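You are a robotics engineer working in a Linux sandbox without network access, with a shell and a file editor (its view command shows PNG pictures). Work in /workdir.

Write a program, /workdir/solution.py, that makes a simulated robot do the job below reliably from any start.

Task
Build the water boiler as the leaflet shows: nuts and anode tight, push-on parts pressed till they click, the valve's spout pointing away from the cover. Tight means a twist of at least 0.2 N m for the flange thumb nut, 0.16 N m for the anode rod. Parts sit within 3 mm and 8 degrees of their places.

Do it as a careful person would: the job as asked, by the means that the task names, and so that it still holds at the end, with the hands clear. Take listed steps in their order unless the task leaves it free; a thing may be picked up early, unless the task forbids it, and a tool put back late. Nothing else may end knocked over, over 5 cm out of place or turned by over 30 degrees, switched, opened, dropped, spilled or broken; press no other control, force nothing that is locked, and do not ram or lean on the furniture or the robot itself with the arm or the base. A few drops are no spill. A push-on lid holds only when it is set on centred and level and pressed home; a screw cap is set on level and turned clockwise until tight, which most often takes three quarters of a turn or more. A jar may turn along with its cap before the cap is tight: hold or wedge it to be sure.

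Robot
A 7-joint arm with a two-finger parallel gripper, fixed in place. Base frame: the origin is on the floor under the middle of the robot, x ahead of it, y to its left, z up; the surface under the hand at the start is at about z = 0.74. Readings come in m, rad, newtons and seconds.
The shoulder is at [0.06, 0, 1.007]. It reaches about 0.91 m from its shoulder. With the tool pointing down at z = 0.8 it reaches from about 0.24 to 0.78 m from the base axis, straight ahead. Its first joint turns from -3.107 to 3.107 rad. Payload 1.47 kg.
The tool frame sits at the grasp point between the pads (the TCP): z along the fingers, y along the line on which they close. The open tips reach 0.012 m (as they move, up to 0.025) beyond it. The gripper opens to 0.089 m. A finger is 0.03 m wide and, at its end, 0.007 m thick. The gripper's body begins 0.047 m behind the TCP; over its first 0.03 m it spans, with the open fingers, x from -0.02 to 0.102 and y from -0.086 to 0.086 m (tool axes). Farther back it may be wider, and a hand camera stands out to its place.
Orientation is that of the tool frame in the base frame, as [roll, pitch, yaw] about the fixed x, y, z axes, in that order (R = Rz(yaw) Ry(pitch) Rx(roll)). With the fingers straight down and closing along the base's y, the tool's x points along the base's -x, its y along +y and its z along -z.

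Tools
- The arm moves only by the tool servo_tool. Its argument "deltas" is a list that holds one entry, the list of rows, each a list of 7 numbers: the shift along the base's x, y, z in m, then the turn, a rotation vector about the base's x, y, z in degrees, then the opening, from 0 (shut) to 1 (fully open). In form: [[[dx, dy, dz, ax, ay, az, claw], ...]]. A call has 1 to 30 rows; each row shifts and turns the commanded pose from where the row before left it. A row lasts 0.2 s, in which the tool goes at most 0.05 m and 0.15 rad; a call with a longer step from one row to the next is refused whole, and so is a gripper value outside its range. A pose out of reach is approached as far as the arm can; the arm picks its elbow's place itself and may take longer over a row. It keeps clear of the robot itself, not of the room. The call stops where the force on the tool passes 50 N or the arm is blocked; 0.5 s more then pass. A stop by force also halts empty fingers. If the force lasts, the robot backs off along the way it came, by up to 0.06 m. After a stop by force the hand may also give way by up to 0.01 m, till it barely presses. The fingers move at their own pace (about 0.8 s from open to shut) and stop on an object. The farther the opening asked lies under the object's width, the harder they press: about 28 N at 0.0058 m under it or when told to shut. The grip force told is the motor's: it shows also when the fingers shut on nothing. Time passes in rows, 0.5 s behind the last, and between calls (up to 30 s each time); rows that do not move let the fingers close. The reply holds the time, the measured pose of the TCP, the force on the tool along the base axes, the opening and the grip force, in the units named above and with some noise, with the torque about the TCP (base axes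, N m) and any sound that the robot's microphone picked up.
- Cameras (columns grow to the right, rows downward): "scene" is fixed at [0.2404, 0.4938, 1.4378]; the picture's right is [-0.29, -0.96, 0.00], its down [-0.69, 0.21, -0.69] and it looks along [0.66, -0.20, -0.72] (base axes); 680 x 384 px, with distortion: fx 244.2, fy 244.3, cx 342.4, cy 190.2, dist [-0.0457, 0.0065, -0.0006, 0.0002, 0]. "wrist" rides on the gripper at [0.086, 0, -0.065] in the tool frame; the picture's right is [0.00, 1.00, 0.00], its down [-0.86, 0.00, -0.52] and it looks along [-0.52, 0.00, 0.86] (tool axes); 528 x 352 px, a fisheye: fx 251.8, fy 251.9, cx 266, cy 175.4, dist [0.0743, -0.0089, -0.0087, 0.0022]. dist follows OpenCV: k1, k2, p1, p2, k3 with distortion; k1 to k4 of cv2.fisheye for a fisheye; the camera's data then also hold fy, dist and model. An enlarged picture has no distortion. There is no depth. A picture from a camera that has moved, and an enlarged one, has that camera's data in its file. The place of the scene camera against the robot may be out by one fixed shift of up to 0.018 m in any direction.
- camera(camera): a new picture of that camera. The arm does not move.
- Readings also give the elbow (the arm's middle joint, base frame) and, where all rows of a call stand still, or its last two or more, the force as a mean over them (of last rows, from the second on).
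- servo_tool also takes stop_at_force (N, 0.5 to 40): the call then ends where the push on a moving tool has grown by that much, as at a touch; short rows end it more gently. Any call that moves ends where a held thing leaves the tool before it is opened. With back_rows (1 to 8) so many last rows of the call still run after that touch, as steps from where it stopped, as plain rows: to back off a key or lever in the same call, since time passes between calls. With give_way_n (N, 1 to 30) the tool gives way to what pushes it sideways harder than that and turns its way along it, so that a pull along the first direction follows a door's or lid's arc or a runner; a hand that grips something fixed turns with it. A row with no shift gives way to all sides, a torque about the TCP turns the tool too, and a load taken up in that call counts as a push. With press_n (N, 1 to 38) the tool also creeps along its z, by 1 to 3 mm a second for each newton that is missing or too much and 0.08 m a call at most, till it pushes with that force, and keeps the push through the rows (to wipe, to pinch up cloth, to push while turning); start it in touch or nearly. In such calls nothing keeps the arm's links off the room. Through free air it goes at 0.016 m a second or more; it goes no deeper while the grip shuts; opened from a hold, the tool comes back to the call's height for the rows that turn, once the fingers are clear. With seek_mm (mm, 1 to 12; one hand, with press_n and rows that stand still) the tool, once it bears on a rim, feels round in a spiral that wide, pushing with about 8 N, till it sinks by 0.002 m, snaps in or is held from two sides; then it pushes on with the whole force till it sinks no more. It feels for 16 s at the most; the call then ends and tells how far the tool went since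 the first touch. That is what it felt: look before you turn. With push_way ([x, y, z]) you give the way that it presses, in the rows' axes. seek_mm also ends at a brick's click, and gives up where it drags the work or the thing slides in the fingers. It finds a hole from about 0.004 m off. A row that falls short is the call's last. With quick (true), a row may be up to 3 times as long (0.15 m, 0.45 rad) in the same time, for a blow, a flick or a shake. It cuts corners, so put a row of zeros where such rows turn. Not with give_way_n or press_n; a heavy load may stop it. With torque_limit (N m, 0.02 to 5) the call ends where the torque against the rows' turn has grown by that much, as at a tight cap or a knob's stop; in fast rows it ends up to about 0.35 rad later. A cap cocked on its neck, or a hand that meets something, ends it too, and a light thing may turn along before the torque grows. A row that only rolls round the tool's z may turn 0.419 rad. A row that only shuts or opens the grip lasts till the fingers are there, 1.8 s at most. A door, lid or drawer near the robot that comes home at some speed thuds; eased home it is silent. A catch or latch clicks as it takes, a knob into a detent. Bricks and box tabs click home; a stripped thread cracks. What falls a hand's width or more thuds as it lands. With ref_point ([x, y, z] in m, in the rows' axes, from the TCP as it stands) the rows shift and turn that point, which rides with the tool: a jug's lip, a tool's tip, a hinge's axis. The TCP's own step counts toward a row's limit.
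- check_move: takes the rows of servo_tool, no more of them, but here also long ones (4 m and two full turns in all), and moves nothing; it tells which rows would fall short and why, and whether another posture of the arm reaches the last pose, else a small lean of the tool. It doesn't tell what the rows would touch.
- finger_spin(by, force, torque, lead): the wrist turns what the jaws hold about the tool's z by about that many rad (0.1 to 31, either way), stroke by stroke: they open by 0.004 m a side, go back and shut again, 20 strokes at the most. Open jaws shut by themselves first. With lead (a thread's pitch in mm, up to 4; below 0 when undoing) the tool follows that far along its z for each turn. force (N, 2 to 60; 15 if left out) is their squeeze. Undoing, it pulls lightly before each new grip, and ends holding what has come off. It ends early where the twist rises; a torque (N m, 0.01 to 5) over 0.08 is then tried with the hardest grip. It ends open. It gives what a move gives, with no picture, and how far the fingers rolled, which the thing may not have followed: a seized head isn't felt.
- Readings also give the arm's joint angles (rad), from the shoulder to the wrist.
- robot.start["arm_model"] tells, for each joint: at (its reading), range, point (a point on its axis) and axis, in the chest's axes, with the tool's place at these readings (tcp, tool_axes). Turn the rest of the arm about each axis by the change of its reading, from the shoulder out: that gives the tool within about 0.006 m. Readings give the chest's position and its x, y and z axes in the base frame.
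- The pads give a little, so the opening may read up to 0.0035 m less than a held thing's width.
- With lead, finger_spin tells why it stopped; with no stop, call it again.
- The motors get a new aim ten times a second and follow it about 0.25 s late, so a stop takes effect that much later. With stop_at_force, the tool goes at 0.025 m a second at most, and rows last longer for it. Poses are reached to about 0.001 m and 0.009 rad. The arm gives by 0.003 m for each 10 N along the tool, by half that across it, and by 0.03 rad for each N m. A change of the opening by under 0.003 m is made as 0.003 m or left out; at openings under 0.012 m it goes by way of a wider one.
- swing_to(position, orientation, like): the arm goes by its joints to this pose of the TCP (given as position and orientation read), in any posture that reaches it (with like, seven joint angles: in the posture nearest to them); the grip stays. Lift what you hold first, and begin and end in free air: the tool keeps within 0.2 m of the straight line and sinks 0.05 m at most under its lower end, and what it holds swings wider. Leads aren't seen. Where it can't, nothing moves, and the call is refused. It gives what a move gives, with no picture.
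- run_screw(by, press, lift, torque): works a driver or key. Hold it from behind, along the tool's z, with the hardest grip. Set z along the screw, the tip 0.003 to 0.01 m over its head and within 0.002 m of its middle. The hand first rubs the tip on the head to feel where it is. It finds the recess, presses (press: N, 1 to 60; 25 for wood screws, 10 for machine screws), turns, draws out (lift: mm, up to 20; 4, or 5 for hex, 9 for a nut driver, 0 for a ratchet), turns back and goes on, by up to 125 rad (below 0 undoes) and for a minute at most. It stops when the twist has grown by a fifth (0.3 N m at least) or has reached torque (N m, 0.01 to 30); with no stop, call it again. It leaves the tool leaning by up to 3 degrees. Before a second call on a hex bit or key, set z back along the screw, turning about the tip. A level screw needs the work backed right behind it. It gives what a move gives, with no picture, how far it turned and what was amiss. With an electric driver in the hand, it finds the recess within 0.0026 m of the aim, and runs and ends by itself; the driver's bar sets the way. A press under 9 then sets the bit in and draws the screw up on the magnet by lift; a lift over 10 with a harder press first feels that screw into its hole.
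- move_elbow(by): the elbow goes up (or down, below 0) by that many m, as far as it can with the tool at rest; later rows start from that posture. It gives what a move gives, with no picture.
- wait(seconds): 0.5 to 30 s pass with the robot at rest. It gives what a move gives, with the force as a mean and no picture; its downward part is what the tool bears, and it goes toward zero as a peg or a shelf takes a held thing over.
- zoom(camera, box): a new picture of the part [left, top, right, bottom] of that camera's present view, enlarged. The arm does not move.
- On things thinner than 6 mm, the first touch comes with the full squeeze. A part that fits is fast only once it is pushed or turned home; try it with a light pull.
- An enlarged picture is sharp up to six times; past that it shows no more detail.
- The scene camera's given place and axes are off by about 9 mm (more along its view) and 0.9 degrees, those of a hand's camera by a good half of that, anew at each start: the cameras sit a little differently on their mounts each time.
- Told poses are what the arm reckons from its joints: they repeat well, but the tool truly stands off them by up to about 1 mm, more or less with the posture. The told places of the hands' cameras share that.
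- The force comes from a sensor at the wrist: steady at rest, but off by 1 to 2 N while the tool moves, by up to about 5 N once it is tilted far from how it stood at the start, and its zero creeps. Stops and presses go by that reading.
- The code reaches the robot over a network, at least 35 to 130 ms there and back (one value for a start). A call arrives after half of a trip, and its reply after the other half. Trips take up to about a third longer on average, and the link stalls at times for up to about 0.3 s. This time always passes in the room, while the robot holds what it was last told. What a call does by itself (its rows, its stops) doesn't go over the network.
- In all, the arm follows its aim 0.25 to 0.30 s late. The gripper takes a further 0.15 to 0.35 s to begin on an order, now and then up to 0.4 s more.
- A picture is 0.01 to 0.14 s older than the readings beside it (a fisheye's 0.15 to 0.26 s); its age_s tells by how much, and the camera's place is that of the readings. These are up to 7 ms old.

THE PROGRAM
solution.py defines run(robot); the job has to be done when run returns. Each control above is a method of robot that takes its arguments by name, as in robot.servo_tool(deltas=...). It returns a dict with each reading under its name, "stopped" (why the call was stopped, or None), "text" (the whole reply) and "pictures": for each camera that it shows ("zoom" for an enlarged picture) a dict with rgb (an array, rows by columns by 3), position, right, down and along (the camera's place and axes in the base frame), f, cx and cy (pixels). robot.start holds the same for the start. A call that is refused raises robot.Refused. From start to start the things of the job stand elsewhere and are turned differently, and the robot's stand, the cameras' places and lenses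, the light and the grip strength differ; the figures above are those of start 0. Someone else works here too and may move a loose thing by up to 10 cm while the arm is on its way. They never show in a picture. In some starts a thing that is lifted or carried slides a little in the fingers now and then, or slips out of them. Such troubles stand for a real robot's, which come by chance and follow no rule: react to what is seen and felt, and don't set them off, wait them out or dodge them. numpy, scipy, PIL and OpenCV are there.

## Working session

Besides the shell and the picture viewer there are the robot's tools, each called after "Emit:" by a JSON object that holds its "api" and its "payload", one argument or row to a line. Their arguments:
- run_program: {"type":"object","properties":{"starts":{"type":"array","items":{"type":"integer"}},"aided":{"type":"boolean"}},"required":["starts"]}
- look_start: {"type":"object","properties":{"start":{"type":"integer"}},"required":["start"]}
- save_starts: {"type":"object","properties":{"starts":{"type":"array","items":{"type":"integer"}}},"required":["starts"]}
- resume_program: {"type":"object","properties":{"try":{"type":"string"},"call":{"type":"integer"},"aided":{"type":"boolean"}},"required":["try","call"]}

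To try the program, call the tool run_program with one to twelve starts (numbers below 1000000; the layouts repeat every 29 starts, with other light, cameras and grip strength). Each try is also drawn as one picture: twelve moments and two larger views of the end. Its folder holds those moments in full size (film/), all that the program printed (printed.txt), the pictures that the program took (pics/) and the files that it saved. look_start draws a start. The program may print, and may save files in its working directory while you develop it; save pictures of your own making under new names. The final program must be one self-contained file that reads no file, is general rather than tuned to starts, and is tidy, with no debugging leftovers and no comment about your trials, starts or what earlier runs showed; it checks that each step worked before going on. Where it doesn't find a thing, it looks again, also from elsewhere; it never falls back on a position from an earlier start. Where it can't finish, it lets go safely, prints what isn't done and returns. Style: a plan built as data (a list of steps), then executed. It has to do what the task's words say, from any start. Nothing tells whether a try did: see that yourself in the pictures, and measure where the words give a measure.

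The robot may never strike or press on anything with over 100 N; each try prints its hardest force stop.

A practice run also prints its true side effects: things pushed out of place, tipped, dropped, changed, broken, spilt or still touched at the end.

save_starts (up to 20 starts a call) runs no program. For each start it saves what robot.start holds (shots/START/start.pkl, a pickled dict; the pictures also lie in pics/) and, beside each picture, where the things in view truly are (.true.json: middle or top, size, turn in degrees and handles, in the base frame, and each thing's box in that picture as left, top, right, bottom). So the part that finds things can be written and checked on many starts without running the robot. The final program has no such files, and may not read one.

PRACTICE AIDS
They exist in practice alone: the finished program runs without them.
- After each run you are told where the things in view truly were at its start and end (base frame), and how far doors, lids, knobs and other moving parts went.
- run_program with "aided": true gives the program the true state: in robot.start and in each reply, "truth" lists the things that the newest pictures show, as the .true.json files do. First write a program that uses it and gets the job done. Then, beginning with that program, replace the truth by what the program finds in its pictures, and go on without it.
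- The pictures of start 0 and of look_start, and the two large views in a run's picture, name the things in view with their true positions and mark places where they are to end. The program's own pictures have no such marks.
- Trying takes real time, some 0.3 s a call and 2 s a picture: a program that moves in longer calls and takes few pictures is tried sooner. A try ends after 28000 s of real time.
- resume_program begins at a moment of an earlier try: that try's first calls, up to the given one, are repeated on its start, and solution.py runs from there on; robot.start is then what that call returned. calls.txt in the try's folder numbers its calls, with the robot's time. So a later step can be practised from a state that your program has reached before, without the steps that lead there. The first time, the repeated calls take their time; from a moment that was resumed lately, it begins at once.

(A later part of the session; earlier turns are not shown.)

View /workdir/v/a.png

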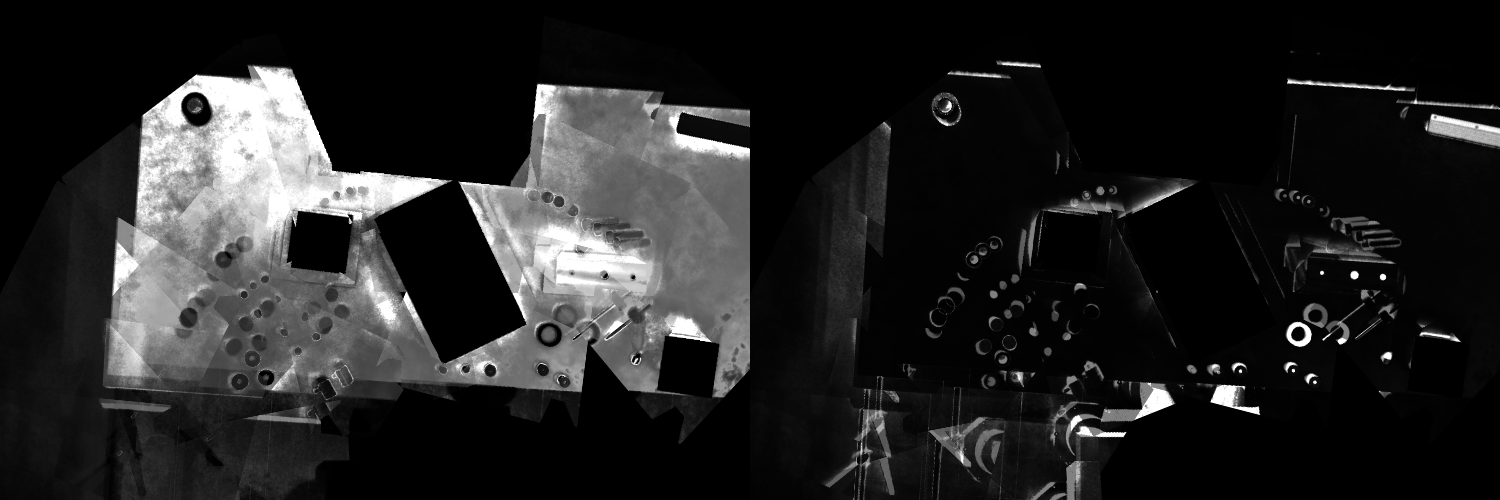

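```bash
cd /workdir && python3 - <<'E'
p='src/60_find.py'; s=open(p).read()
s=s.replace('''    masks = sorted(((colours == c) & (bands == b) for c, b in sorted(set(zip(colours, bands))) if c), key=np.sum, reverse=True)
    masks = [mask for mask in masks if mask.sum() * step ** 2 > 30 * MM ** 2 and heights[mask].mean() < 0.14]

    def depth(mask):
        return ndimage.distance_transform_edt(mask.reshape(121, 121)).ravel() * step

''','''
    def depth(mask):
        return ndimage.distance_transform_edt(mask.reshape(121, 121)).ravel() * step

    def telling(mask):
        return np.sqrt(mask.sum()) * (0.1 if colours[mask][0] == "wood" else 1)

    masks = [(colours == c) & (bands == b) for c, b in sorted(set(zip(colours, bands))) if c]
    masks = [mask for mask in masks if mask.sum() * step ** 2 > 30 * MM ** 2 and heights[mask].mean() < 0.14]
    masks.sort(key=telling, reverse=True)
''')
s=s.replace("mask.sum() ** 0.5 / sum(m.sum() ** 0.5 for m in masks)","telling(mask) / sum(map(telling, masks))")
s=s.replace("& (colours != colour)\n","& (colours != colour) & (colour != \"table\")\n")
open(p,'w').write(s)
E
python3 ex/det.py
```

```text
    tank   leafle cover  elemen rack   stand  thermo gasket blueco redcol anodec anode  valve  knob   pipeca lamp   bush   nut   
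 0  82/17  91/50  83/18  90/ 3  76/32  20/ 5  80/22  91/54  89/ 0  89/ 0  77/28  77/36! 82/36  96/47  91/44  82/48  85/ 0  73/44  13
 7  77/14  76/69  77/24  74/13  72/32  25/17  76/19  76/37  83/ 0  79/ 0  74/27  67/29  78/16  89/35  89/26  82/33  59/ 0  32/31! 14
10  86/15  78/25  81/38  88/ 0  72/36  80/ 0  77/ 0  93/25  86/ 0  85/ 0  81/47  73/42  89/26  92/71  90/31  85/45  86/ 0  73/47! 13
21  81/16  84/75  76/22  91/ 8  70/31  12/11  77/17  91/30  83/ 0  85/ 0  81/23  77/28  80/48  93/27  92/20  82/26  81/ 0  68/40  14
 1  85/29  93/70  85/43  91/ 0  77/34  12/11  88/18  92/34  87/ 0  87/ 0  78/39  90/40  84/50  95/31  89/23  88/44  83/ 0  75/52  13
 4  87/25  91/23  87/29  80/ 6  83/38   6/ 6  86/24  77/12  87/ 0  84/ 0  78/20  53/33  77/16  94/56  90/33  89/38  83/ 0  62/46! 11
 8  85/24  85/33  77/33  90/ 0  71/36  16/13  82/24  91/75  89/ 0  88/ 0  81/53  75/33  80/56  83/58  83/40  85/37  85/ 0  80/47  13
13  83/23  92/51  71/25  86/ 4  75/36  12/ 9  82/22  94/25  86/ 0  80/ 0  72/24  72/35  77/52  83/27  88/42  82/36  70/ 0  73/55  13
18  83/30  92/53  67/40  90/22  61/32  19/13  75/25  83/32  61/ 0  71/ 0  57/34  59/46  67/46  78/43  62/34  70/44  62/ 0! 66/53  12
19  79/36  81/50  87/36  91/ 0  62/32  16/14  73/23  86/29  81/ 0  85/ 0  73/34  76/51  68/49  73/65  76/20  79/37  69/ 0  77/45  12
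22  78/24  91/63  90/28  91/ 0  78/32  29/19  79/22  90/60  89/ 0  81/ 0  72/24  79/30  78/50  88/65  82/33  83/38  78/ 0  78/40  12
23  81/53  86/34  73/24  62/ 6  73/36  21/16  69/23  85/66  84/ 0  74/ 0  72/26  75/38  75/50  72/43  85/22  65/46  65/ 0! 67/50! 12
24  83/20  87/29  75/33  89/ 0  75/28  17/13  76/ 0  93/42  89/ 0  85/ 0  82/45  85/37  80/27  92/22  83/39  84/35  81/ 0  73/45  13
25  81/28  89/28  78/22  70/ 2  76/34  12/12  66/23  91/19  74/ 0  81/ 0  72/25  70/44  74/27  80/33  80/50  74/53  78/ 0  75/47  12
27  88/32  87/35  90/43  95/ 0  87/39  13/12  90/23  96/65  92/ 0  90/ 0  85/36  94/51  90/36  95/58  94/39  92/53  89/ 0  84/57  12
28  77/27  90/24  89/36  92/ 8  76/16  16/ 9  84/24  92/52  90/ 0  87/ 0  86/28  81/34  83/27  91/ 0  89/56  85/39  75/ 0  75/44  12
```

```bash
cd /workdir
python3 - <<'E'
exec(open('/workdir/dev.py').read())
for s in range(29):
    T=[t for f in glob.glob(f'shots/{s}/**/*.true.json',recursive=True) for t in (lambda j: j if isinstance(j,list) else j.get('things',[]))(json.load(open(f))) if t['name']=='boiler tank']
    if not T: print(s,'none'); continue
    t=T[0]; c=t.get('centre') or t.get('middle'); P=standing_at(c[0],c[1],.74,t['yaw']*DEG)
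    print(s,t['size'][:2],t['yaw'],[round(float(norm(apply(P,[x*MM,y*MM,0])[:2]-[.06,0])),2) for x,y in STUDS+[ANODE_BOSS,LAMP_HOLDER,HOT_PIPE,COLD_PIPE]])
st=pickle.load(open('shots/0/start.pkl','rb')); K=Kinematics(st); print(K.points,K.limits)
E
```

```text
0 [0.32, 0.18] -91.0 [0.44, 0.49, 0.51, 0.41, 0.46, 0.38, 0.5, 0.4]
1 [0.32, 0.18] -53.0 [0.46, 0.54, 0.54, 0.46, 0.53, 0.45, 0.58, 0.49]
2 [0.32, 0.18] -38.0 [0.48, 0.56, 0.56, 0.47, 0.55, 0.47, 0.59, 0.5]
3 [0.32, 0.18] -91.0 [0.4, 0.48, 0.48, 0.4, 0.47, 0.4, 0.53, 0.43]
4 [0.32, 0.18] -56.0 [0.58, 0.63, 0.66, 0.55, 0.58, 0.51, 0.6, 0.5]
5 [0.32, 0.18] -86.0 [0.41, 0.47, 0.49, 0.38, 0.44, 0.36, 0.48, 0.38]
6 [0.32, 0.18] -52.0 [0.47, 0.55, 0.56, 0.46, 0.53, 0.45, 0.57, 0.47]
7 [0.32, 0.18] -95.0 [0.44, 0.49, 0.52, 0.41, 0.46, 0.38, 0.49, 0.39]
8 [0.32, 0.18] 96.0 [0.6, 0.5, 0.52, 0.59, 0.52, 0.6, 0.5, 0.6]
9 [0.32, 0.18] -52.0 [0.48, 0.54, 0.56, 0.46, 0.51, 0.43, 0.54, 0.44]
10 [0.32, 0.18] 21.0 [0.33, 0.34, 0.27, 0.39, 0.42, 0.46, 0.48, 0.52]
11 [0.32, 0.18] 4.0 [0.28, 0.35, 0.26, 0.36, 0.43, 0.44, 0.5, 0.51]
12 [0.32, 0.18] -91.0 [0.47, 0.51, 0.55, 0.43, 0.47, 0.39, 0.49, 0.39]
13 [0.32, 0.18] -43.0 [0.47, 0.55, 0.56, 0.47, 0.54, 0.46, 0.58, 0.49]
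14 [0.32, 0.18] -84.0 [0.39, 0.47, 0.48, 0.39, 0.46, 0.38, 0.51, 0.42]
15 [0.32, 0.18] -86.0 [0.33, 0.42, 0.42, 0.33, 0.41, 0.34, 0.46, 0.38]
16 [0.32, 0.18] -96.0 [0.39, 0.47, 0.48, 0.39, 0.46, 0.39, 0.51, 0.42]
17 [0.32, 0.18] -94.0 [0.41, 0.49, 0.5, 0.41, 0.48, 0.4, 0.52, 0.43]
18 [0.32, 0.18] 93.0 [0.47, 0.38, 0.38, 0.47, 0.42, 0.5, 0.41, 0.51]
19 [0.32, 0.18] -91.0 [0.39, 0.44, 0.47, 0.36, 0.41, 0.33, 0.45, 0.35]
20 [0.32, 0.18] 11.0 [0.27, 0.33, 0.24, 0.35, 0.41, 0.43, 0.47, 0.49]
21 [0.32, 0.18] -43.0 [0.48, 0.55, 0.56, 0.47, 0.54, 0.46, 0.58, 0.48]
22 [0.32, 0.18] 26.0 [0.38, 0.41, 0.34, 0.45, 0.5, 0.53, 0.55, 0.59]
23 [0.32, 0.18] -173.0 [0.69, 0.61, 0.69, 0.6, 0.52, 0.53, 0.46, 0.46]
24 [0.32, 0.18] -85.0 [0.34, 0.41, 0.42, 0.33, 0.4, 0.32, 0.45, 0.36]
25 [0.32, 0.18] -129.0 [0.67, 0.59, 0.68, 0.59, 0.51, 0.51, 0.45, 0.44]
26 [0.32, 0.18] -48.0 [0.42, 0.49, 0.5, 0.41, 0.47, 0.4, 0.52, 0.42]
27 [0.32, 0.18] -82.0 [0.39, 0.46, 0.47, 0.38, 0.44, 0.36, 0.48, 0.39]
28 [0.32, 0.18] -43.0 [0.45, 0.51, 0.53, 0.43, 0.49, 0.41, 0.53, 0.43]
[[ 0.06   -0.0001  1.007 ]
 [ 0.06   -0.0001  1.007 ]
 [ 0.0046  0.0556  1.2893]
 [ 0.0516  0.0361  1.3023]
 [ 0.3725 -0.1066  1.3021]
 [ 0.3725 -0.1066  1.3021]
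 [ 0.4413 -0.139   1.2051]] [[-3.0543  3.0543]
 [-2.0246  2.0595]
 [-3.0543  3.0543]
 [-0.0524  3.1591]
 [-3.0543  3.0543]
 [-1.6581  3.1067]
 [-3.0543  3.0543]]
```

```bash
cd /workdir && python3 - <<'E'
# ---- head / solids / parts
p='src/00_head.py'; s=open(p).read()
s=s.replace("import functools\n","import copy\nimport functools\n").replace("from dataclasses import dataclass, field","from dataclasses import dataclass")
s=s.replace('''def standing_at(''','''def tilt(pose):
    """The angle of the pose's axis from upright."""
    return angle_between(pose[:3, 2], UP)


def standing_at(''')
open(p,'w').write(s)

p='src/10_solids.py'; s=open(p).read()
s=s.replace('''    def edges(self, pose, eye, gap):
        eye = apply(inverse(pose), eye)''','''    def from_above(self, pose, places):
        """The height of the top over each (x, y), and the index of the solid there; 0 and -1 beside the shape."""
        eye = apply(pose, self.middle) + 30 * UP
        rays = unit(np.c_[places, np.full(len(places), pose[2, 3])] - eye)
        far, which = self.cast(pose, eye, rays)
        return np.where(which < 0, 0, eye[2] + np.minimum(far, 99) * rays[:, 2]), which

    def joined(self, other, pose):
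        """This shape with another one fixed to it."""
        added = [copy.copy(solid) for solid in other.solids]
        for solid in added:
            solid.place, solid.back = pose @ solid.place, solid.back @ inverse(pose)
        return Shape(*self.solids, *added)

    def edges(self, pose, eye, gap):
        eye = apply(inverse(pose), eye)''')
open(p,'w').write(s)

p='src/20_parts.py'; s=open(p).read()
a=s.index("@functools.lru_cache(maxsize=None)\ndef hand_at"); b=s.index("# ---------------------------------------------------------------- the things on the table")
s=s[:a]+'''class Hand:
    """The hand at an opening: what its camera sees of it, and points on its tips, fingers and the rest."""

    def __init__(self, width):
        solids = hand_solids(width)
        self.shape = Shape(*[s for s in solids if s.colour != "unseen"])
        self.fingers = np.vstack([s.skin(4 * MM) for s in solids if s.colour == "finger"])
        self.rest = np.vstack([s.skin(11 * MM) for s in solids if s.colour != "finger"])
        self.tips = np.array([(x, side * (width / 2 + y), tip_depth(width))
                              for x in np.linspace(-16, 16, 5) * MM for y in (0, 7 * MM) for side in (-1, 1)])


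def hand_at(width, known=functools.lru_cache(maxsize=200)(Hand)):
    return known(round(2 * width / MM) * MM / 2)


'''+s[b:]
s=s.replace('''Block("camera", (38, -8, -130), (80, 8, -90)),
                     Block("camera", (72, -17, -102), (112, 17, -62))]''','''Block("unseen", (38, -8, -130), (80, 8, -90)),
                     Block("unseen", (72, -17, -102), (112, 17, -62)), rod("unseen", 43, -300, -190)]''')
s=s.replace("The fingers, knuckles, body and camera in","The fingers, knuckles, body, camera and wrist in")
open(p,'w').write(s)

p='src/30_fit.py'; s=open(p).read()
s=s.replace("hand_shape(self.width)","hand_at(self.width).shape")
open(p,'w').write(s)
p='dev.py'; s=open(p).read(); s=s.replace("hand_shape(p.width)","hand_at(p.width).shape"); open(p,'w').write(s)

p='src/60_find.py'; s=open(p).read()
s=s.replace("hand_shape(picture.width)","hand_at(picture.width).shape")
s=s.replace('''class TopView:
    """The table as seen from straight above, put together from several pictures."""

    CELL, CORNER, SIZE = 2 * MM, np.array([-0.6, -1.1]), np.array([950, 1150])
''','''CELL, GRID_CORNER, GRID = 2 * MM, np.array([-0.6, -1.1]), np.array([950, 1150])


def cell_of(points):
    return np.clip(np.rint((points[..., :2] - GRID_CORNER) / CELL), 0, GRID - 1).astype(int)


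def place_of(cells):
    return GRID_CORNER + CELL * np.asarray(cells)


def cells_inside(corners):
    return cv2.fillConvexPoly(np.zeros(GRID, np.uint8), np.int32(np.rint((corners - GRID_CORNER) / CELL))[:, ::-1].copy(), 1)


def distance_to_zero(cells):
    return cv2.distanceTransform(np.uint8(cells), cv2.DIST_L2, 5) * CELL


class TopView:
    """The table as seen from straight above, put together from several pictures."""
''')
s=s.replace('''    def place(self, cells):
        return self.CORNER + self.CELL * np.asarray(cells)

''','')
s=s.replace("np.clip((corners - self.CORNER) / self.CELL, 0, self.SIZE).astype(int)","cell_of(corners)").replace("self.place(","place_of(").replace("self.CELL","CELL").replace("(*self.SIZE, 2)","(*GRID, 2)").replace("self.SIZE","GRID")
s=s.replace('''    rays = unit(np.c_[flat, np.full(len(flat), -20.0)])
    far, which = shape.cast(pose, 20 * UP, rays)
    heights = np.where(which < 0, 0, 20 + np.minimum(far, 30) * rays[:, 2])
''','''    heights, which = shape.from_above(pose, flat)
''')
s=s.replace('"""The corners of the table top, and the cells on it or just beside it."""','"""The corners of the table top."""')
a=s.index("    corners = cv2.boxPoints("); b=s.index("\n\ndef lying_frame")
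s=s[:a]+"    return place_of(cv2.boxPoints(cv2.minAreaRect(np.int32(cells))))\n"+s[b:]
a=s.index("def measure(")
s=s[:a]+'''def measure(pictures, thing, pose, others, slack):
    """Fits a thing at rest, which may be slack mm from the pose; returns its pose and how sure that is."""
    shape = thing.shape
    skin = apply(pose, shape.skin[::len(shape.skin) // 60 + 1])
    others = [(s, p) for s, p in others if norm(apply(p, s.middle) - skin.mean(0)) < s.reach + shape.reach + 0.12]
    shown = sorted(((p.sees(skin, others).mean(), k) for k, p in enumerate(pictures)), reverse=True)
    pictures = [pictures[k] for share, k in shown[:3] if share > max(0.15, 0.6 * shown[0][0])]
    if not pictures:
        return pose, 0.0
    lies, swing = abs(pose[2, 2]) < 0.95, min(slack * MM / shape.reach / DEG, 12)
    roll = 12 if lies and thing.kind == "valve" else 0
    rise = 3 if thing.kind == "element" else 1.5 if lies and thing.kind in ("anode", "thermostat") else 0.7
    pose, share = fit_shape(pictures, shape, pose, (slack, slack, rise, roll, 3 * lies, swing), lying_frame(pose), others)
    return pose, share * np.sqrt(min(1, colour_match(pictures, shape, pose, others) / 0.6))


'''
open(p,'w').write(s)

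p='src/40_arm.py'; s=open(p).read()
s=s.replace("FULL_OPENING = 0.0887\n","FULL_OPENING = 0.0887\nMAST = np.array([-0.11, 0.17])\nSTILL = np.zeros(6)\n")
s=s.replace('''        return joints if sound else None
''','''        return joints if sound and norm(points[3, :2] - MAST) > 0.11 else None

    def forearm(self, joints):
        """Points on the wrist's housing and the forearm."""
        _, points, axes = self.forward(joints)
        back = axes[4] * np.sign(axes[4] @ (points[3] - points[4]))
        return np.vstack([ball(points[4] + way, 0.05) for way in (0.045 * axes[5], -0.045 * axes[5], *np.outer(np.arange(5), 0.06 * back))])
''')
s=s.replace('''        self.heard = ""\n''','''        self.heard, self.tint = "", np.zeros(3)\n''')
a=s.index("    def line(self"); b=s.index("        self.aim = goal\n        if free")
s=s[:a]+'''    def move(self, *poses, step=0.025, rest=1, free=True, **options):
        """Moves the tool straight through the poses; returns False if it did not get there."""
        rows, goal = [], poses[-1]
        for last, pose in zip([self.aim, *poses], poses):
            way, rotation = pose[:3, 3] - last[:3, 3], turn_between(last, pose)
            count = int(max(1, np.ceil(norm(way) / step), np.ceil(norm(rotation) / 0.14)))
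            rows += [np.r_[way, rotation / DEG] / count] * count
        rows += [STILL] * rest
        for first in range(0, len(rows), 30):
            self.rows(rows[first:first + 30], **options)
            if self.stopped:
                break
        if self.stopped or norm(self.pose[:3, 3] - goal[:3, 3]) > 6 * MM:
            self.lose_aim()
            return False
'''+s[b:]
s=s.replace("self.rows([np.zeros(6)])","self.rows([STILL])")
s=s.replace("self.mount, self.width)","self.mount, self.width, self.tint)")
s=s.replace('''def ball(centre, radius):
    """Points that stand for a ball."""
    ways = unit([w for w in itertools.product((-1, 0, 1), repeat=3) if any(w)])
''','''def ball(centre, radius, ways=unit([w for w in itertools.product((-1, 0, 1), repeat=3) if any(w)])):
    """Points that stand for a ball."""
''')
open(p,'w').write(s)
E
cat > src/65_scene.py <<'E'
# ---------------------------------------------------------------- what is where

STOCK = {"tank": 1, "leaflet": 1, "cover": 1, "element": 1, "rack": 1, "stand": 1, "thermostat": 1, "blue collar": 1,
         "red collar": 1, "anode cap": 1, "anode": 1, "valve": 1, "gasket": 1, "knob": 1, "pipe cap": 1, "lamp": 1,
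         "bush": 4, "nut": 4}
SURE, FAIR = 0.7, 0.48


@dataclass(eq=False)
class Thing:
    """Something on the table. While its trust is zero it is lost, and its pose is where it was last seen."""
    kind: str
    shape: Shape
    pose: np.ndarray = None
    trust: float = 0.0

    @property
    def middle(self):
        return apply(self.pose, self.shape.middle)

    @property
    def skin(self):
        return apply(self.pose, self.shape.skin)


@functools.lru_cache(maxsize=100)
def top_of(shape, pose_numbers):
    """The cells under a posed shape, and its heights there."""
    pose = np.reshape(pose_numbers, (4, 4))
    cells = cell_of(apply(pose, shape.skin))
    window = tuple(slice(low, high + 1) for low, high in zip(cells.min(0), cells.max(0)))
    cells = np.moveaxis(np.mgrid[window], 0, -1)
    return window, shape.from_above(pose, place_of(cells.reshape(-1, 2)))[0].reshape(cells.shape[:2])


class Relief:
    """The heights of all that the hand has to keep clear of, cell by cell."""

    def __init__(self, ground, solids):
        self.heights, self.widened = ground.copy(), {}
        for shape, pose in solids:
            window, heights = top_of(shape, tuple(pose.flat))
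            self.heights[window] = np.maximum(self.heights[window], np.rint(heights / MM))

    def room(self, points, margin):
        """How high each point is over all that lies within margin mm of it sideways."""
        if margin not in self.widened:
            size = 2 * round(margin * MM / CELL) + 1
            self.widened[margin] = cv2.dilate(self.heights, cv2.getStructuringElement(cv2.MORPH_ELLIPSE, (size, size)))
        cells = cell_of(points)
        return points[..., 2] - self.widened[margin][cells[..., 0], cells[..., 1]] * MM

    def crowding(self, tool, opening):
        """A cost that is 0 where the hand has ample room and grows to infinity where it would touch."""
        hand, cost = hand_at(opening), 0.0
        for points, gap, margins in ((hand.fingers, 1.8 * MM, (8, 6, 4, 2)), (hand.rest, 5 * MM, (16, 10, 6, 4))):
            points = apply(tool, points)
            cost += next((c for c, m in zip((0, 0.3, 0.8, 2), margins) if self.room(points, m).min() > gap), np.inf)
        return cost

    def hides(self, point, eye):
        way = eye - point
        return self.room(point + np.outer(np.arange(0.02, norm(way), 0.005), unit(way)), 2).min() < 0


class Scene:
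    """The table and the things on it."""

    def __init__(self, shoulder):
        self.shoulder = shoulder
        self.things = [Thing(kind, SHAPES[kind]) for kind, count in STOCK.items() for _ in range(count)]
        self.tank = self.things[0]
        self.inland = self.area = self.ground = None

    def set_table(self, corners):
        """Takes all that lies beyond the table's far sides as wall, and the robot's column as a post."""
        table = cells_inside(corners)
        self.inland, self.area = distance_to_zero(table), distance_to_zero(1 - table) < 0.03
        sides = np.roll(corners, -1, axis=0) - corners
        front = np.abs(((self.shoulder[:2] - corners) * unit(sides)[:, ::-1] * [1, -1]).sum(1)).argmin()
        opened = np.roll(corners, -front, axis=0)
        opened[:2] += unit(opened[1] - opened[2])
        self.ground = np.where(cells_inside(opened), TABLE_Z / MM, 1500).astype(np.int16)
        cv2.circle(self.ground, tuple(map(int, cell_of(self.shoulder)[::-1])), round(0.085 / CELL), 1150, -1)

    def of_kind(self, kind):
        return [thing for thing in self.things if thing.kind == kind]

    def solids(self, *but, lost=False):
        return [(t.shape, t.pose) for t in self.things if t.pose is not None and t not in but and (t.trust or lost)]

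    def relief(self, *but):
        return Relief(self.ground, self.solids(*but, lost=True))

    def floors(self, high):
        """The levels that a thing may lie on, each with its area."""
        found = [(TABLE_Z, self.area)]
        if high:
            heights = Relief(self.ground, [(self.tank.shape, self.tank.pose)]).heights
            levels, counts = np.unique(heights[heights > self.ground], return_counts=True)
            found += [(z * MM, distance_to_zero(heights != z) < 0.015) for z in levels[counts * CELL ** 2 > 0.005]]
        return found

    def is_taken(self, thing, pose):
        """Whether a known thing fills much of the space that this thing would need."""
        core = apply(pose, thing.shape.middle + 0.8 * (thing.shape.skin[::3] - thing.shape.middle))
        return any((other.shape.distance(other.pose, core) < -MM).mean() > 0.25
                   for other in self.things if other.trust and {thing.kind, other.kind} != {"element", "stand"})

    def search(self, pictures, kinds=STOCK, high=False):
        """Looks for the lost things in pictures taken from above; the surest finds are booked first."""
        view, floors, offers = TopView(pictures), self.floors(high), {}
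        for shape, pose in self.solids():
            view.explain(shape, pose)
        for needed, kind in itertools.product((SURE, FAIR), kinds):
            lost = [thing for thing in self.of_kind(kind) if not thing.trust]
            known = self.solids()
            if lost and offers.get(kind, [None])[0] != len(known):
                guesses = [guess for rest in RESTS[kind] for floor, area in floors
                           for guess in view.guesses(kind, rest, floor, area, len(lost) + 2)]
                slack, best = 3 + min(lost[0].shape.reach / MM / 20, 7), max([0] + [score for score, _ in guesses])
                fits = [measure(pictures, lost[0], pose, known, slack) for score, pose in guesses if score > 0.45 * best]
                offers[kind] = len(known), sorted(fits, key=lambda fit: -fit[1])
            for pose, trust in offers[kind][1] if lost else []:
                if lost and trust > (FAIR if lost[0].shape.reach > 0.08 else needed) and not self.is_taken(lost[0], pose):
                    lost.sort(key=lambda t: 1 if t.pose is None else norm(t.pose[:3, 3] - pose[:3, 3]))
                    thing = lost.pop(0)
                    thing.pose, thing.trust = pose, trust
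                    view.explain(thing.shape, pose)

    def refresh(self, picture):
        """Checks the things in a picture from above, and looks for those that have gone."""
        gone = []
        for thing in self.things:
            if thing.trust and picture.sees(thing.skin[::7], self.solids(thing)).mean() > 0.75:
                pose, trust = measure([picture], thing, thing.pose, self.solids(thing), 3)
                if trust < max(0.4, 0.7 * thing.trust):
                    gone.append(thing)
                elif thing.shape.reach < 0.1 or norm(pose[:3, 3] - thing.pose[:3, 3]) > 5 * MM:
                    thing.pose = pose
        for thing in gone:
            thing.trust = 0.0
        self.search([picture])

    def free_spots(self, thing):
        """Places on the table that are easy to reach and have room all round, the best first."""
        rise = self.relief(thing).heights * MM - TABLE_Z
        room = np.minimum.reduce([distance_to_zero(rise < 0.003), distance_to_zero(rise < 0.05) - 0.035, self.inland - 0.03])
        cells = np.argwhere(room[::10, ::10] > 0.7 * thing.shape.reach + 0.005) * 10
        places = place_of(cells)
        cost = (np.maximum(thing.shape.reach + 0.05 - room[tuple(cells.T)], 0) * 10 + norm(places - thing.middle[:2])
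                + np.maximum(np.abs(norm(places - self.shoulder[:2]) - 0.5) - 0.08, 0) * 6)
        spots = []
        for place in places[np.argsort(cost)[:400]]:
            if all(norm(place - spot) > 0.1 for spot in spots):
                spots.append(place)
        return spots[:3]


E
cat > src/70_plan.py <<'E'
# ---------------------------------------------------------------- the plan

@dataclass(frozen=True)
class Step:
    """A part and its place on the tank. Heights are those of the part's foot over the tank's, in mm."""
    part: str
    place: tuple
    entry: float      # where the part first meets what takes it
    loose: float      # how far it slides without being fastened
    home: float       # where it ends
    fastening: str = "lay"
    torque: float = 0.0
    turns: int = 24   # how many turns about its axis are as good as each other

    def pose(self, height, yaw=0.0):
        return at(*self.place, height) @ turn(z=yaw)


PLAN = [
    Step("gasket", FLANGE, 105, 100, 100),
    Step("element", FLANGE, 113, 43, 43, turns=4),
    *[Step("bush", stud, 144, 116, 116) for stud in STUDS],
    *[Step("nut", stud, 144, 135, 128, "screw", 0.3) for stud in STUDS],
    Step("anode", ANODE_BOSS, 107, 40, 31, "screw", 0.25),
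    Step("thermostat", FLANGE, 137.5, 60, 52.3, "click"),
    Step("anode cap", ANODE_BOSS, 120, 104, 100, "click"),
    Step("cover", FLANGE, 190, 104, 100, "click", turns=4),
    Step("lamp", LAMP_HOLDER, 110, 105, 100, "click"),
    Step("knob", FLANGE, 190, 183, 179, "click"),
    Step("blue collar", COLD_PIPE, 134, 104, 100, "click"),
    Step("red collar", HOT_PIPE, 134, 104, 100, "click"),
    Step("pipe cap", HOT_PIPE, 134, 118, 114, "click"),
    Step("valve", COLD_PIPE, 134, 118, 114, "click", turns=1),
]


# ---------------------------------------------------------------- choosing a grasp

HANDLES = {"element": [2], "anode": [1], "thermostat": [1], "cover": [1], "lamp": [1], "valve": [0, 1]}
PEGS = {"anode", "thermostat", "lamp"}
EITHER_WAY_UP = {"gasket", "bush", "nut", "blue collar", "red collar"}
PAD_SPOTS = np.array(list(itertools.product((0, 4, -4, 8, -8, 11, -11, 14, -14), (-10, -8, -6, -3, 0, 2, 3.5, 5, 6.5, 8, 11, 14)))) * MM


@dataclass
class Grasp:
    cost: float
    grip: np.ndarray     # the part's pose in the tool frame
    target: np.ndarray   # where the part is let go
    width: float
    opening: float


def pinches(kind, pose):
    """The ways to pinch a part: the line of closing, the width, and points that the pads may bear on, 1 mm apart."""
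    shape, axis = SHAPES[kind], pose[:3, 2]
    across = unit(np.cross(UP, axis)) if abs(axis[2]) < 0.99 else pose[:3, 0]
    ring = np.array([np.cos(a) * across + np.sin(a) * np.cross(axis, across) for a in np.arange(36) * 10 * DEG])
    for solid in (shape.solids[k] for k in HANDLES.get(kind, [0])):
        line = apply(pose, np.outer(np.arange(solid.low + MM / 2, solid.high, MM), UP))
        yield from ((way, 2 * solid.radius, line) for way in ring if abs(way[2]) < 0.51)
        for low, high in {(solid.low, solid.high), (0.0, 2 * shape.middle[2])}:
            if abs(axis[2]) < 0.3 and high - low < 0.07:
                radius = 0.7 * (solid.radius if low else min(s.radius for s in shape.solids[:2]))
                yield from ((side * axis, high - low, apply(pose, (low + high) / 2 * UP) + radius * ring) for side in (-1, 1))


class GraspPlanner:
    """Finds a grasp with which the hand can both take a thing and let it go at one of the targets."""

    def __init__(self, arm, relief, thing, targets, slant):
        """slant holds the least and most lean of the tool at the target; below zero the camera is on the low side."""
        self.arm, self.relief, self.thing, self.targets, self.slant = arm, relief, thing, targets, slant
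        self.reaches = {}

    def strain(self, tool, top):
        """A cost for the arm's posture at a pose; infinite if it cannot get there straight down from height top."""
        key = (*np.rint(tool[:3, 3] / 0.01), *np.rint(tool[:3, 1:3].ravel() * 20))
        if key not in self.reaches:
            kinematics, self.reaches[key] = self.arm.kinematics, np.inf
            low = kinematics.solve(tool, spare_roll=0.3)
            if low is not None and kinematics.solve(shift(z=max(top - tool[2, 3], 0.03)) @ tool, low, 0.3) is not None:
                if self.relief.room(kinematics.forearm(low), 16).min() > 0.01:
                    self.reaches[key] = 0.05 * low[6] ** 2 + 0.2 * low[4] ** 2 + 2 * max(0.9 - low[3], low[3] - 2.7, 0)
        return self.reaches[key]

    def cost_at(self, part, grip, opening, top):
        tool = part @ inverse(grip)
        cost = self.relief.crowding(tool, opening)
        if np.isfinite(cost):
            eye = apply(tool, self.arm.mount[:3, 3]) + 0.05 * UP
            cost += self.strain(tool, top) + self.relief.hides(apply(tool, 0.02 * UP), eye)
        return cost

    def attitudes(self):
        """The tool's turns that are worth trying, each with a first cost."""
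        for closing, width, bearing in pinches(self.thing.kind, self.thing.pose):
            down = unit(closing * closing[2] - UP)
            for lean in np.arange(-60, 61, 10) * DEG:
                tool = pose_of(bearing.mean(0), np.column_stack([np.cross(closing, down), closing, down])) @ turn(y=lean)
                there = self.targets[0] @ inverse(self.thing.pose) @ tool
                slant = np.arctan2(there[2, 0], -there[2, 2])
                if self.slant[0] - DEG < slant < self.slant[1] + DEG and abs(there[2, 1]) < 0.55:
                    endwise = abs(closing @ self.thing.pose[:3, 2])
                    yield lean ** 2 + 2.5 * abs(slant) + 6 * closing[2] ** 2 + endwise, tool, width, bearing

    def grips(self, attitude, width, bearing):
        """Grips in one attitude, by where on the pads the part is held, each with a cost; the firmest first."""
        thing, tips = self.thing, hand_at(width).tips
        origins = np.c_[-PAD_SPOTS[:, 0], np.zeros(len(PAD_SPOTS)), PAD_SPOTS[:, 1] - tip_depth(width)]
        on_pad = apply(inverse(attitude), bearing) - origins[:, None]
        inset = np.minimum(15 * MM - np.abs(on_pad[..., 0]), tip_depth(width) - on_pad[..., 2])
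        firmness = np.clip(inset / (4 * MM), 0, 1).sum(1)
        tips = apply(attitude, tips + origins[:, None])
        good = (firmness > 1.5) & (thing.shape.distance(thing.pose, tips).min(1) > -0.6 * MM)
        for move in (np.eye(4), self.targets[0] @ inverse(thing.pose)):
            good &= self.relief.room(apply(move, tips), 2).min(1) > 1.8 * MM
        costs = 8 / np.clip(firmness, 0.1, 14) + (PAD_SPOTS[:, 0] / 0.014) ** 2 + 0.1 * np.abs(PAD_SPOTS[:, 1]) / 0.014
        for k in [k for k in np.argsort(costs) if good[k]][:12]:
            yield costs[k], inverse(attitude @ shift(*origins[k])) @ thing.pose

    def spares_part(self, grip, width, opening):
        """Whether the hand meets the part with nothing but its pads."""
        shape, shut, wide = self.thing.shape, hand_at(width), hand_at(opening)
        above = (grip @ inverse(self.thing.pose))[:3, 2]
        passing = np.vstack([wide.fingers[::3] + lift * above for lift in (0, 0.012, 0.025)])
        return (shape.distance(grip, shut.fingers).min() > -0.6 * MM and shape.distance(grip, passing).min() > 1.8 * MM
                and shape.distance(grip, np.vstack([shut.rest, wide.rest])).min() > 4 * MM)

    def best(self):
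        best, found = None, 0
        for first_cost, attitude, width, bearing in sorted(self.attitudes(), key=lambda option: option[0]):
            if best and (first_cost + 0.6 > best.cost or found > 40):
                break
            for grip_cost, grip in self.grips(attitude, width, bearing):
                taking, opening = min((self.cost_at(self.thing.pose, grip, width + gap, TABLE_Z + 0.18) + extra, width + gap)
                                      for gap, extra in ((0.016, 0), (0.008, 0.6)))
                cost = first_cost + grip_cost + taking
                if cost >= (best.cost if best else np.inf) or not self.spares_part(grip, width, opening):
                    continue
                leaving = [self.cost_at(target, grip, width + 0.009, TABLE_Z + 0.2) + 0.002 * k for k, target in enumerate(self.targets)]
                if np.isfinite(min(leaving)):
                    found += 1
                    if not best or cost + min(leaving) < best.cost:
                        best = Grasp(cost + min(leaving), grip, self.targets[np.argmin(leaving)], width, opening)
                    break
        return best


E
cat > ex/scn.py <<'E'
exec(open('/workdir/dev.py').read())
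def one(s):
    D,P,T=tiles(s); t0=time.time(); S=Scene(np.array([.06,0,1.007])); c=table_outline(TopView(P)); S.set_table(c); S.search(P)
    bad=[]
    for t in D['truth'].values():
        k=NAMES.get(t['name'])
        if k:
            e=min([norm(th.middle[:2]-t['centre'][:2]) for th in S.of_kind(k) if th.trust]+[1])
            if e>.003: bad.append((k,round(e*1000)))
    print('%2d'%s,' '.join('%2d'%(99*t.trust) for t in S.things),bad,round(time.time()-t0),flush=True); return s,(c,[(t.kind,t.pose,t.trust) for t in S.things])
if __name__=='__main__':
    cv2.setNumThreads(1)
    import multiprocessing as mp
    pickle.dump(dict(mp.get_context('fork').Pool(2).map(one,[int(a) for a in sys.argv[1:]] or ALL,1)),open('data/scenes.pkl','wb'))
E
python3 ex/scn.py
```

```text
 0 82 91 83 90 76  0 81 89 89 77 78 82 91 96 91 82 92 88 85 85 92 83 81 73 [] 13
 7 76 77 77 74 72  0 76 83 79 74 69 78 76 89 89 82 82 82 77 59 75 74 67 55 [('nut', 7)] 15
10 86 74 81 88 72 80 80 86 85 81 74 89 93 92 90 85 91 88 86 86 87 86 75 73 [('nut', 6), ('anode', 3)] 12
21 81 83 76 91 70  0 78 83 85 81 77 80 91 93 92 82 83 82 81 81 76 76 75 68 [] 14
 1 85 93 85 91 77  0 88 87 87 78 90 84 92 95 89 88 89 88 86 83 86 82 78 75 [] 13
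 4 87 91 87 80 83  0 86 87 84 78 56 77 77 94 90 89 88 88 87 83 80 78 77 77 [] 13
 8 86 85 77 90 71  0 83 89 88 81 70 80 91 83 83 85 89 88 88 85 86 85 81 80 [] 12
13 83 91 71 86 75  0 81 86 80 72 71 77 94 83 88 82 87 87 83 70 87 87 83 73 [] 13
18 83 92 67 90 61  0 75 61 71 57 47 67 83 78 62 70 74 74 64 62 79 78 76 75 [('bush', 3), ('bush', 3), ('nut', 121)] 15
19 79 80 87 91 62  0 73 81 85 73 77 68 86 73 76 79 86 81 74 69 85 84 79 77 [] 13
22 78 91 90 91 78  0 79 89 81 72 78 78 90 88 82 83 86 85 84 78 84 84 79 78 [] 12
23 81 86 73 62 73  0 71 84 74 72 77 75 85 71 85 65 89 76 71 65 75 72 71 67 [('bush', 3), ('bush', 3), ('nut', 3)] 14
24 83 87 75 89 75  0 77 89 85 82 84 80 93 92 83 84 85 85 84 81 80 79 77 73 [] 13
25 81 92 78 70 76  0 66 74 81 72 72 74 91 80 80 74 84 81 81 78 83 82 77 75 [] 14
27 88 88 90 95 87  0 90 92 90 85 93 90 96 95 94 92 92 90 90 89 89 87 87 84 [] 12
28 75 90 89 92 76  0 83 90 87 86 82 83 92 91 89 85 86 86 80 75 87 84 76 75 [] 13
```

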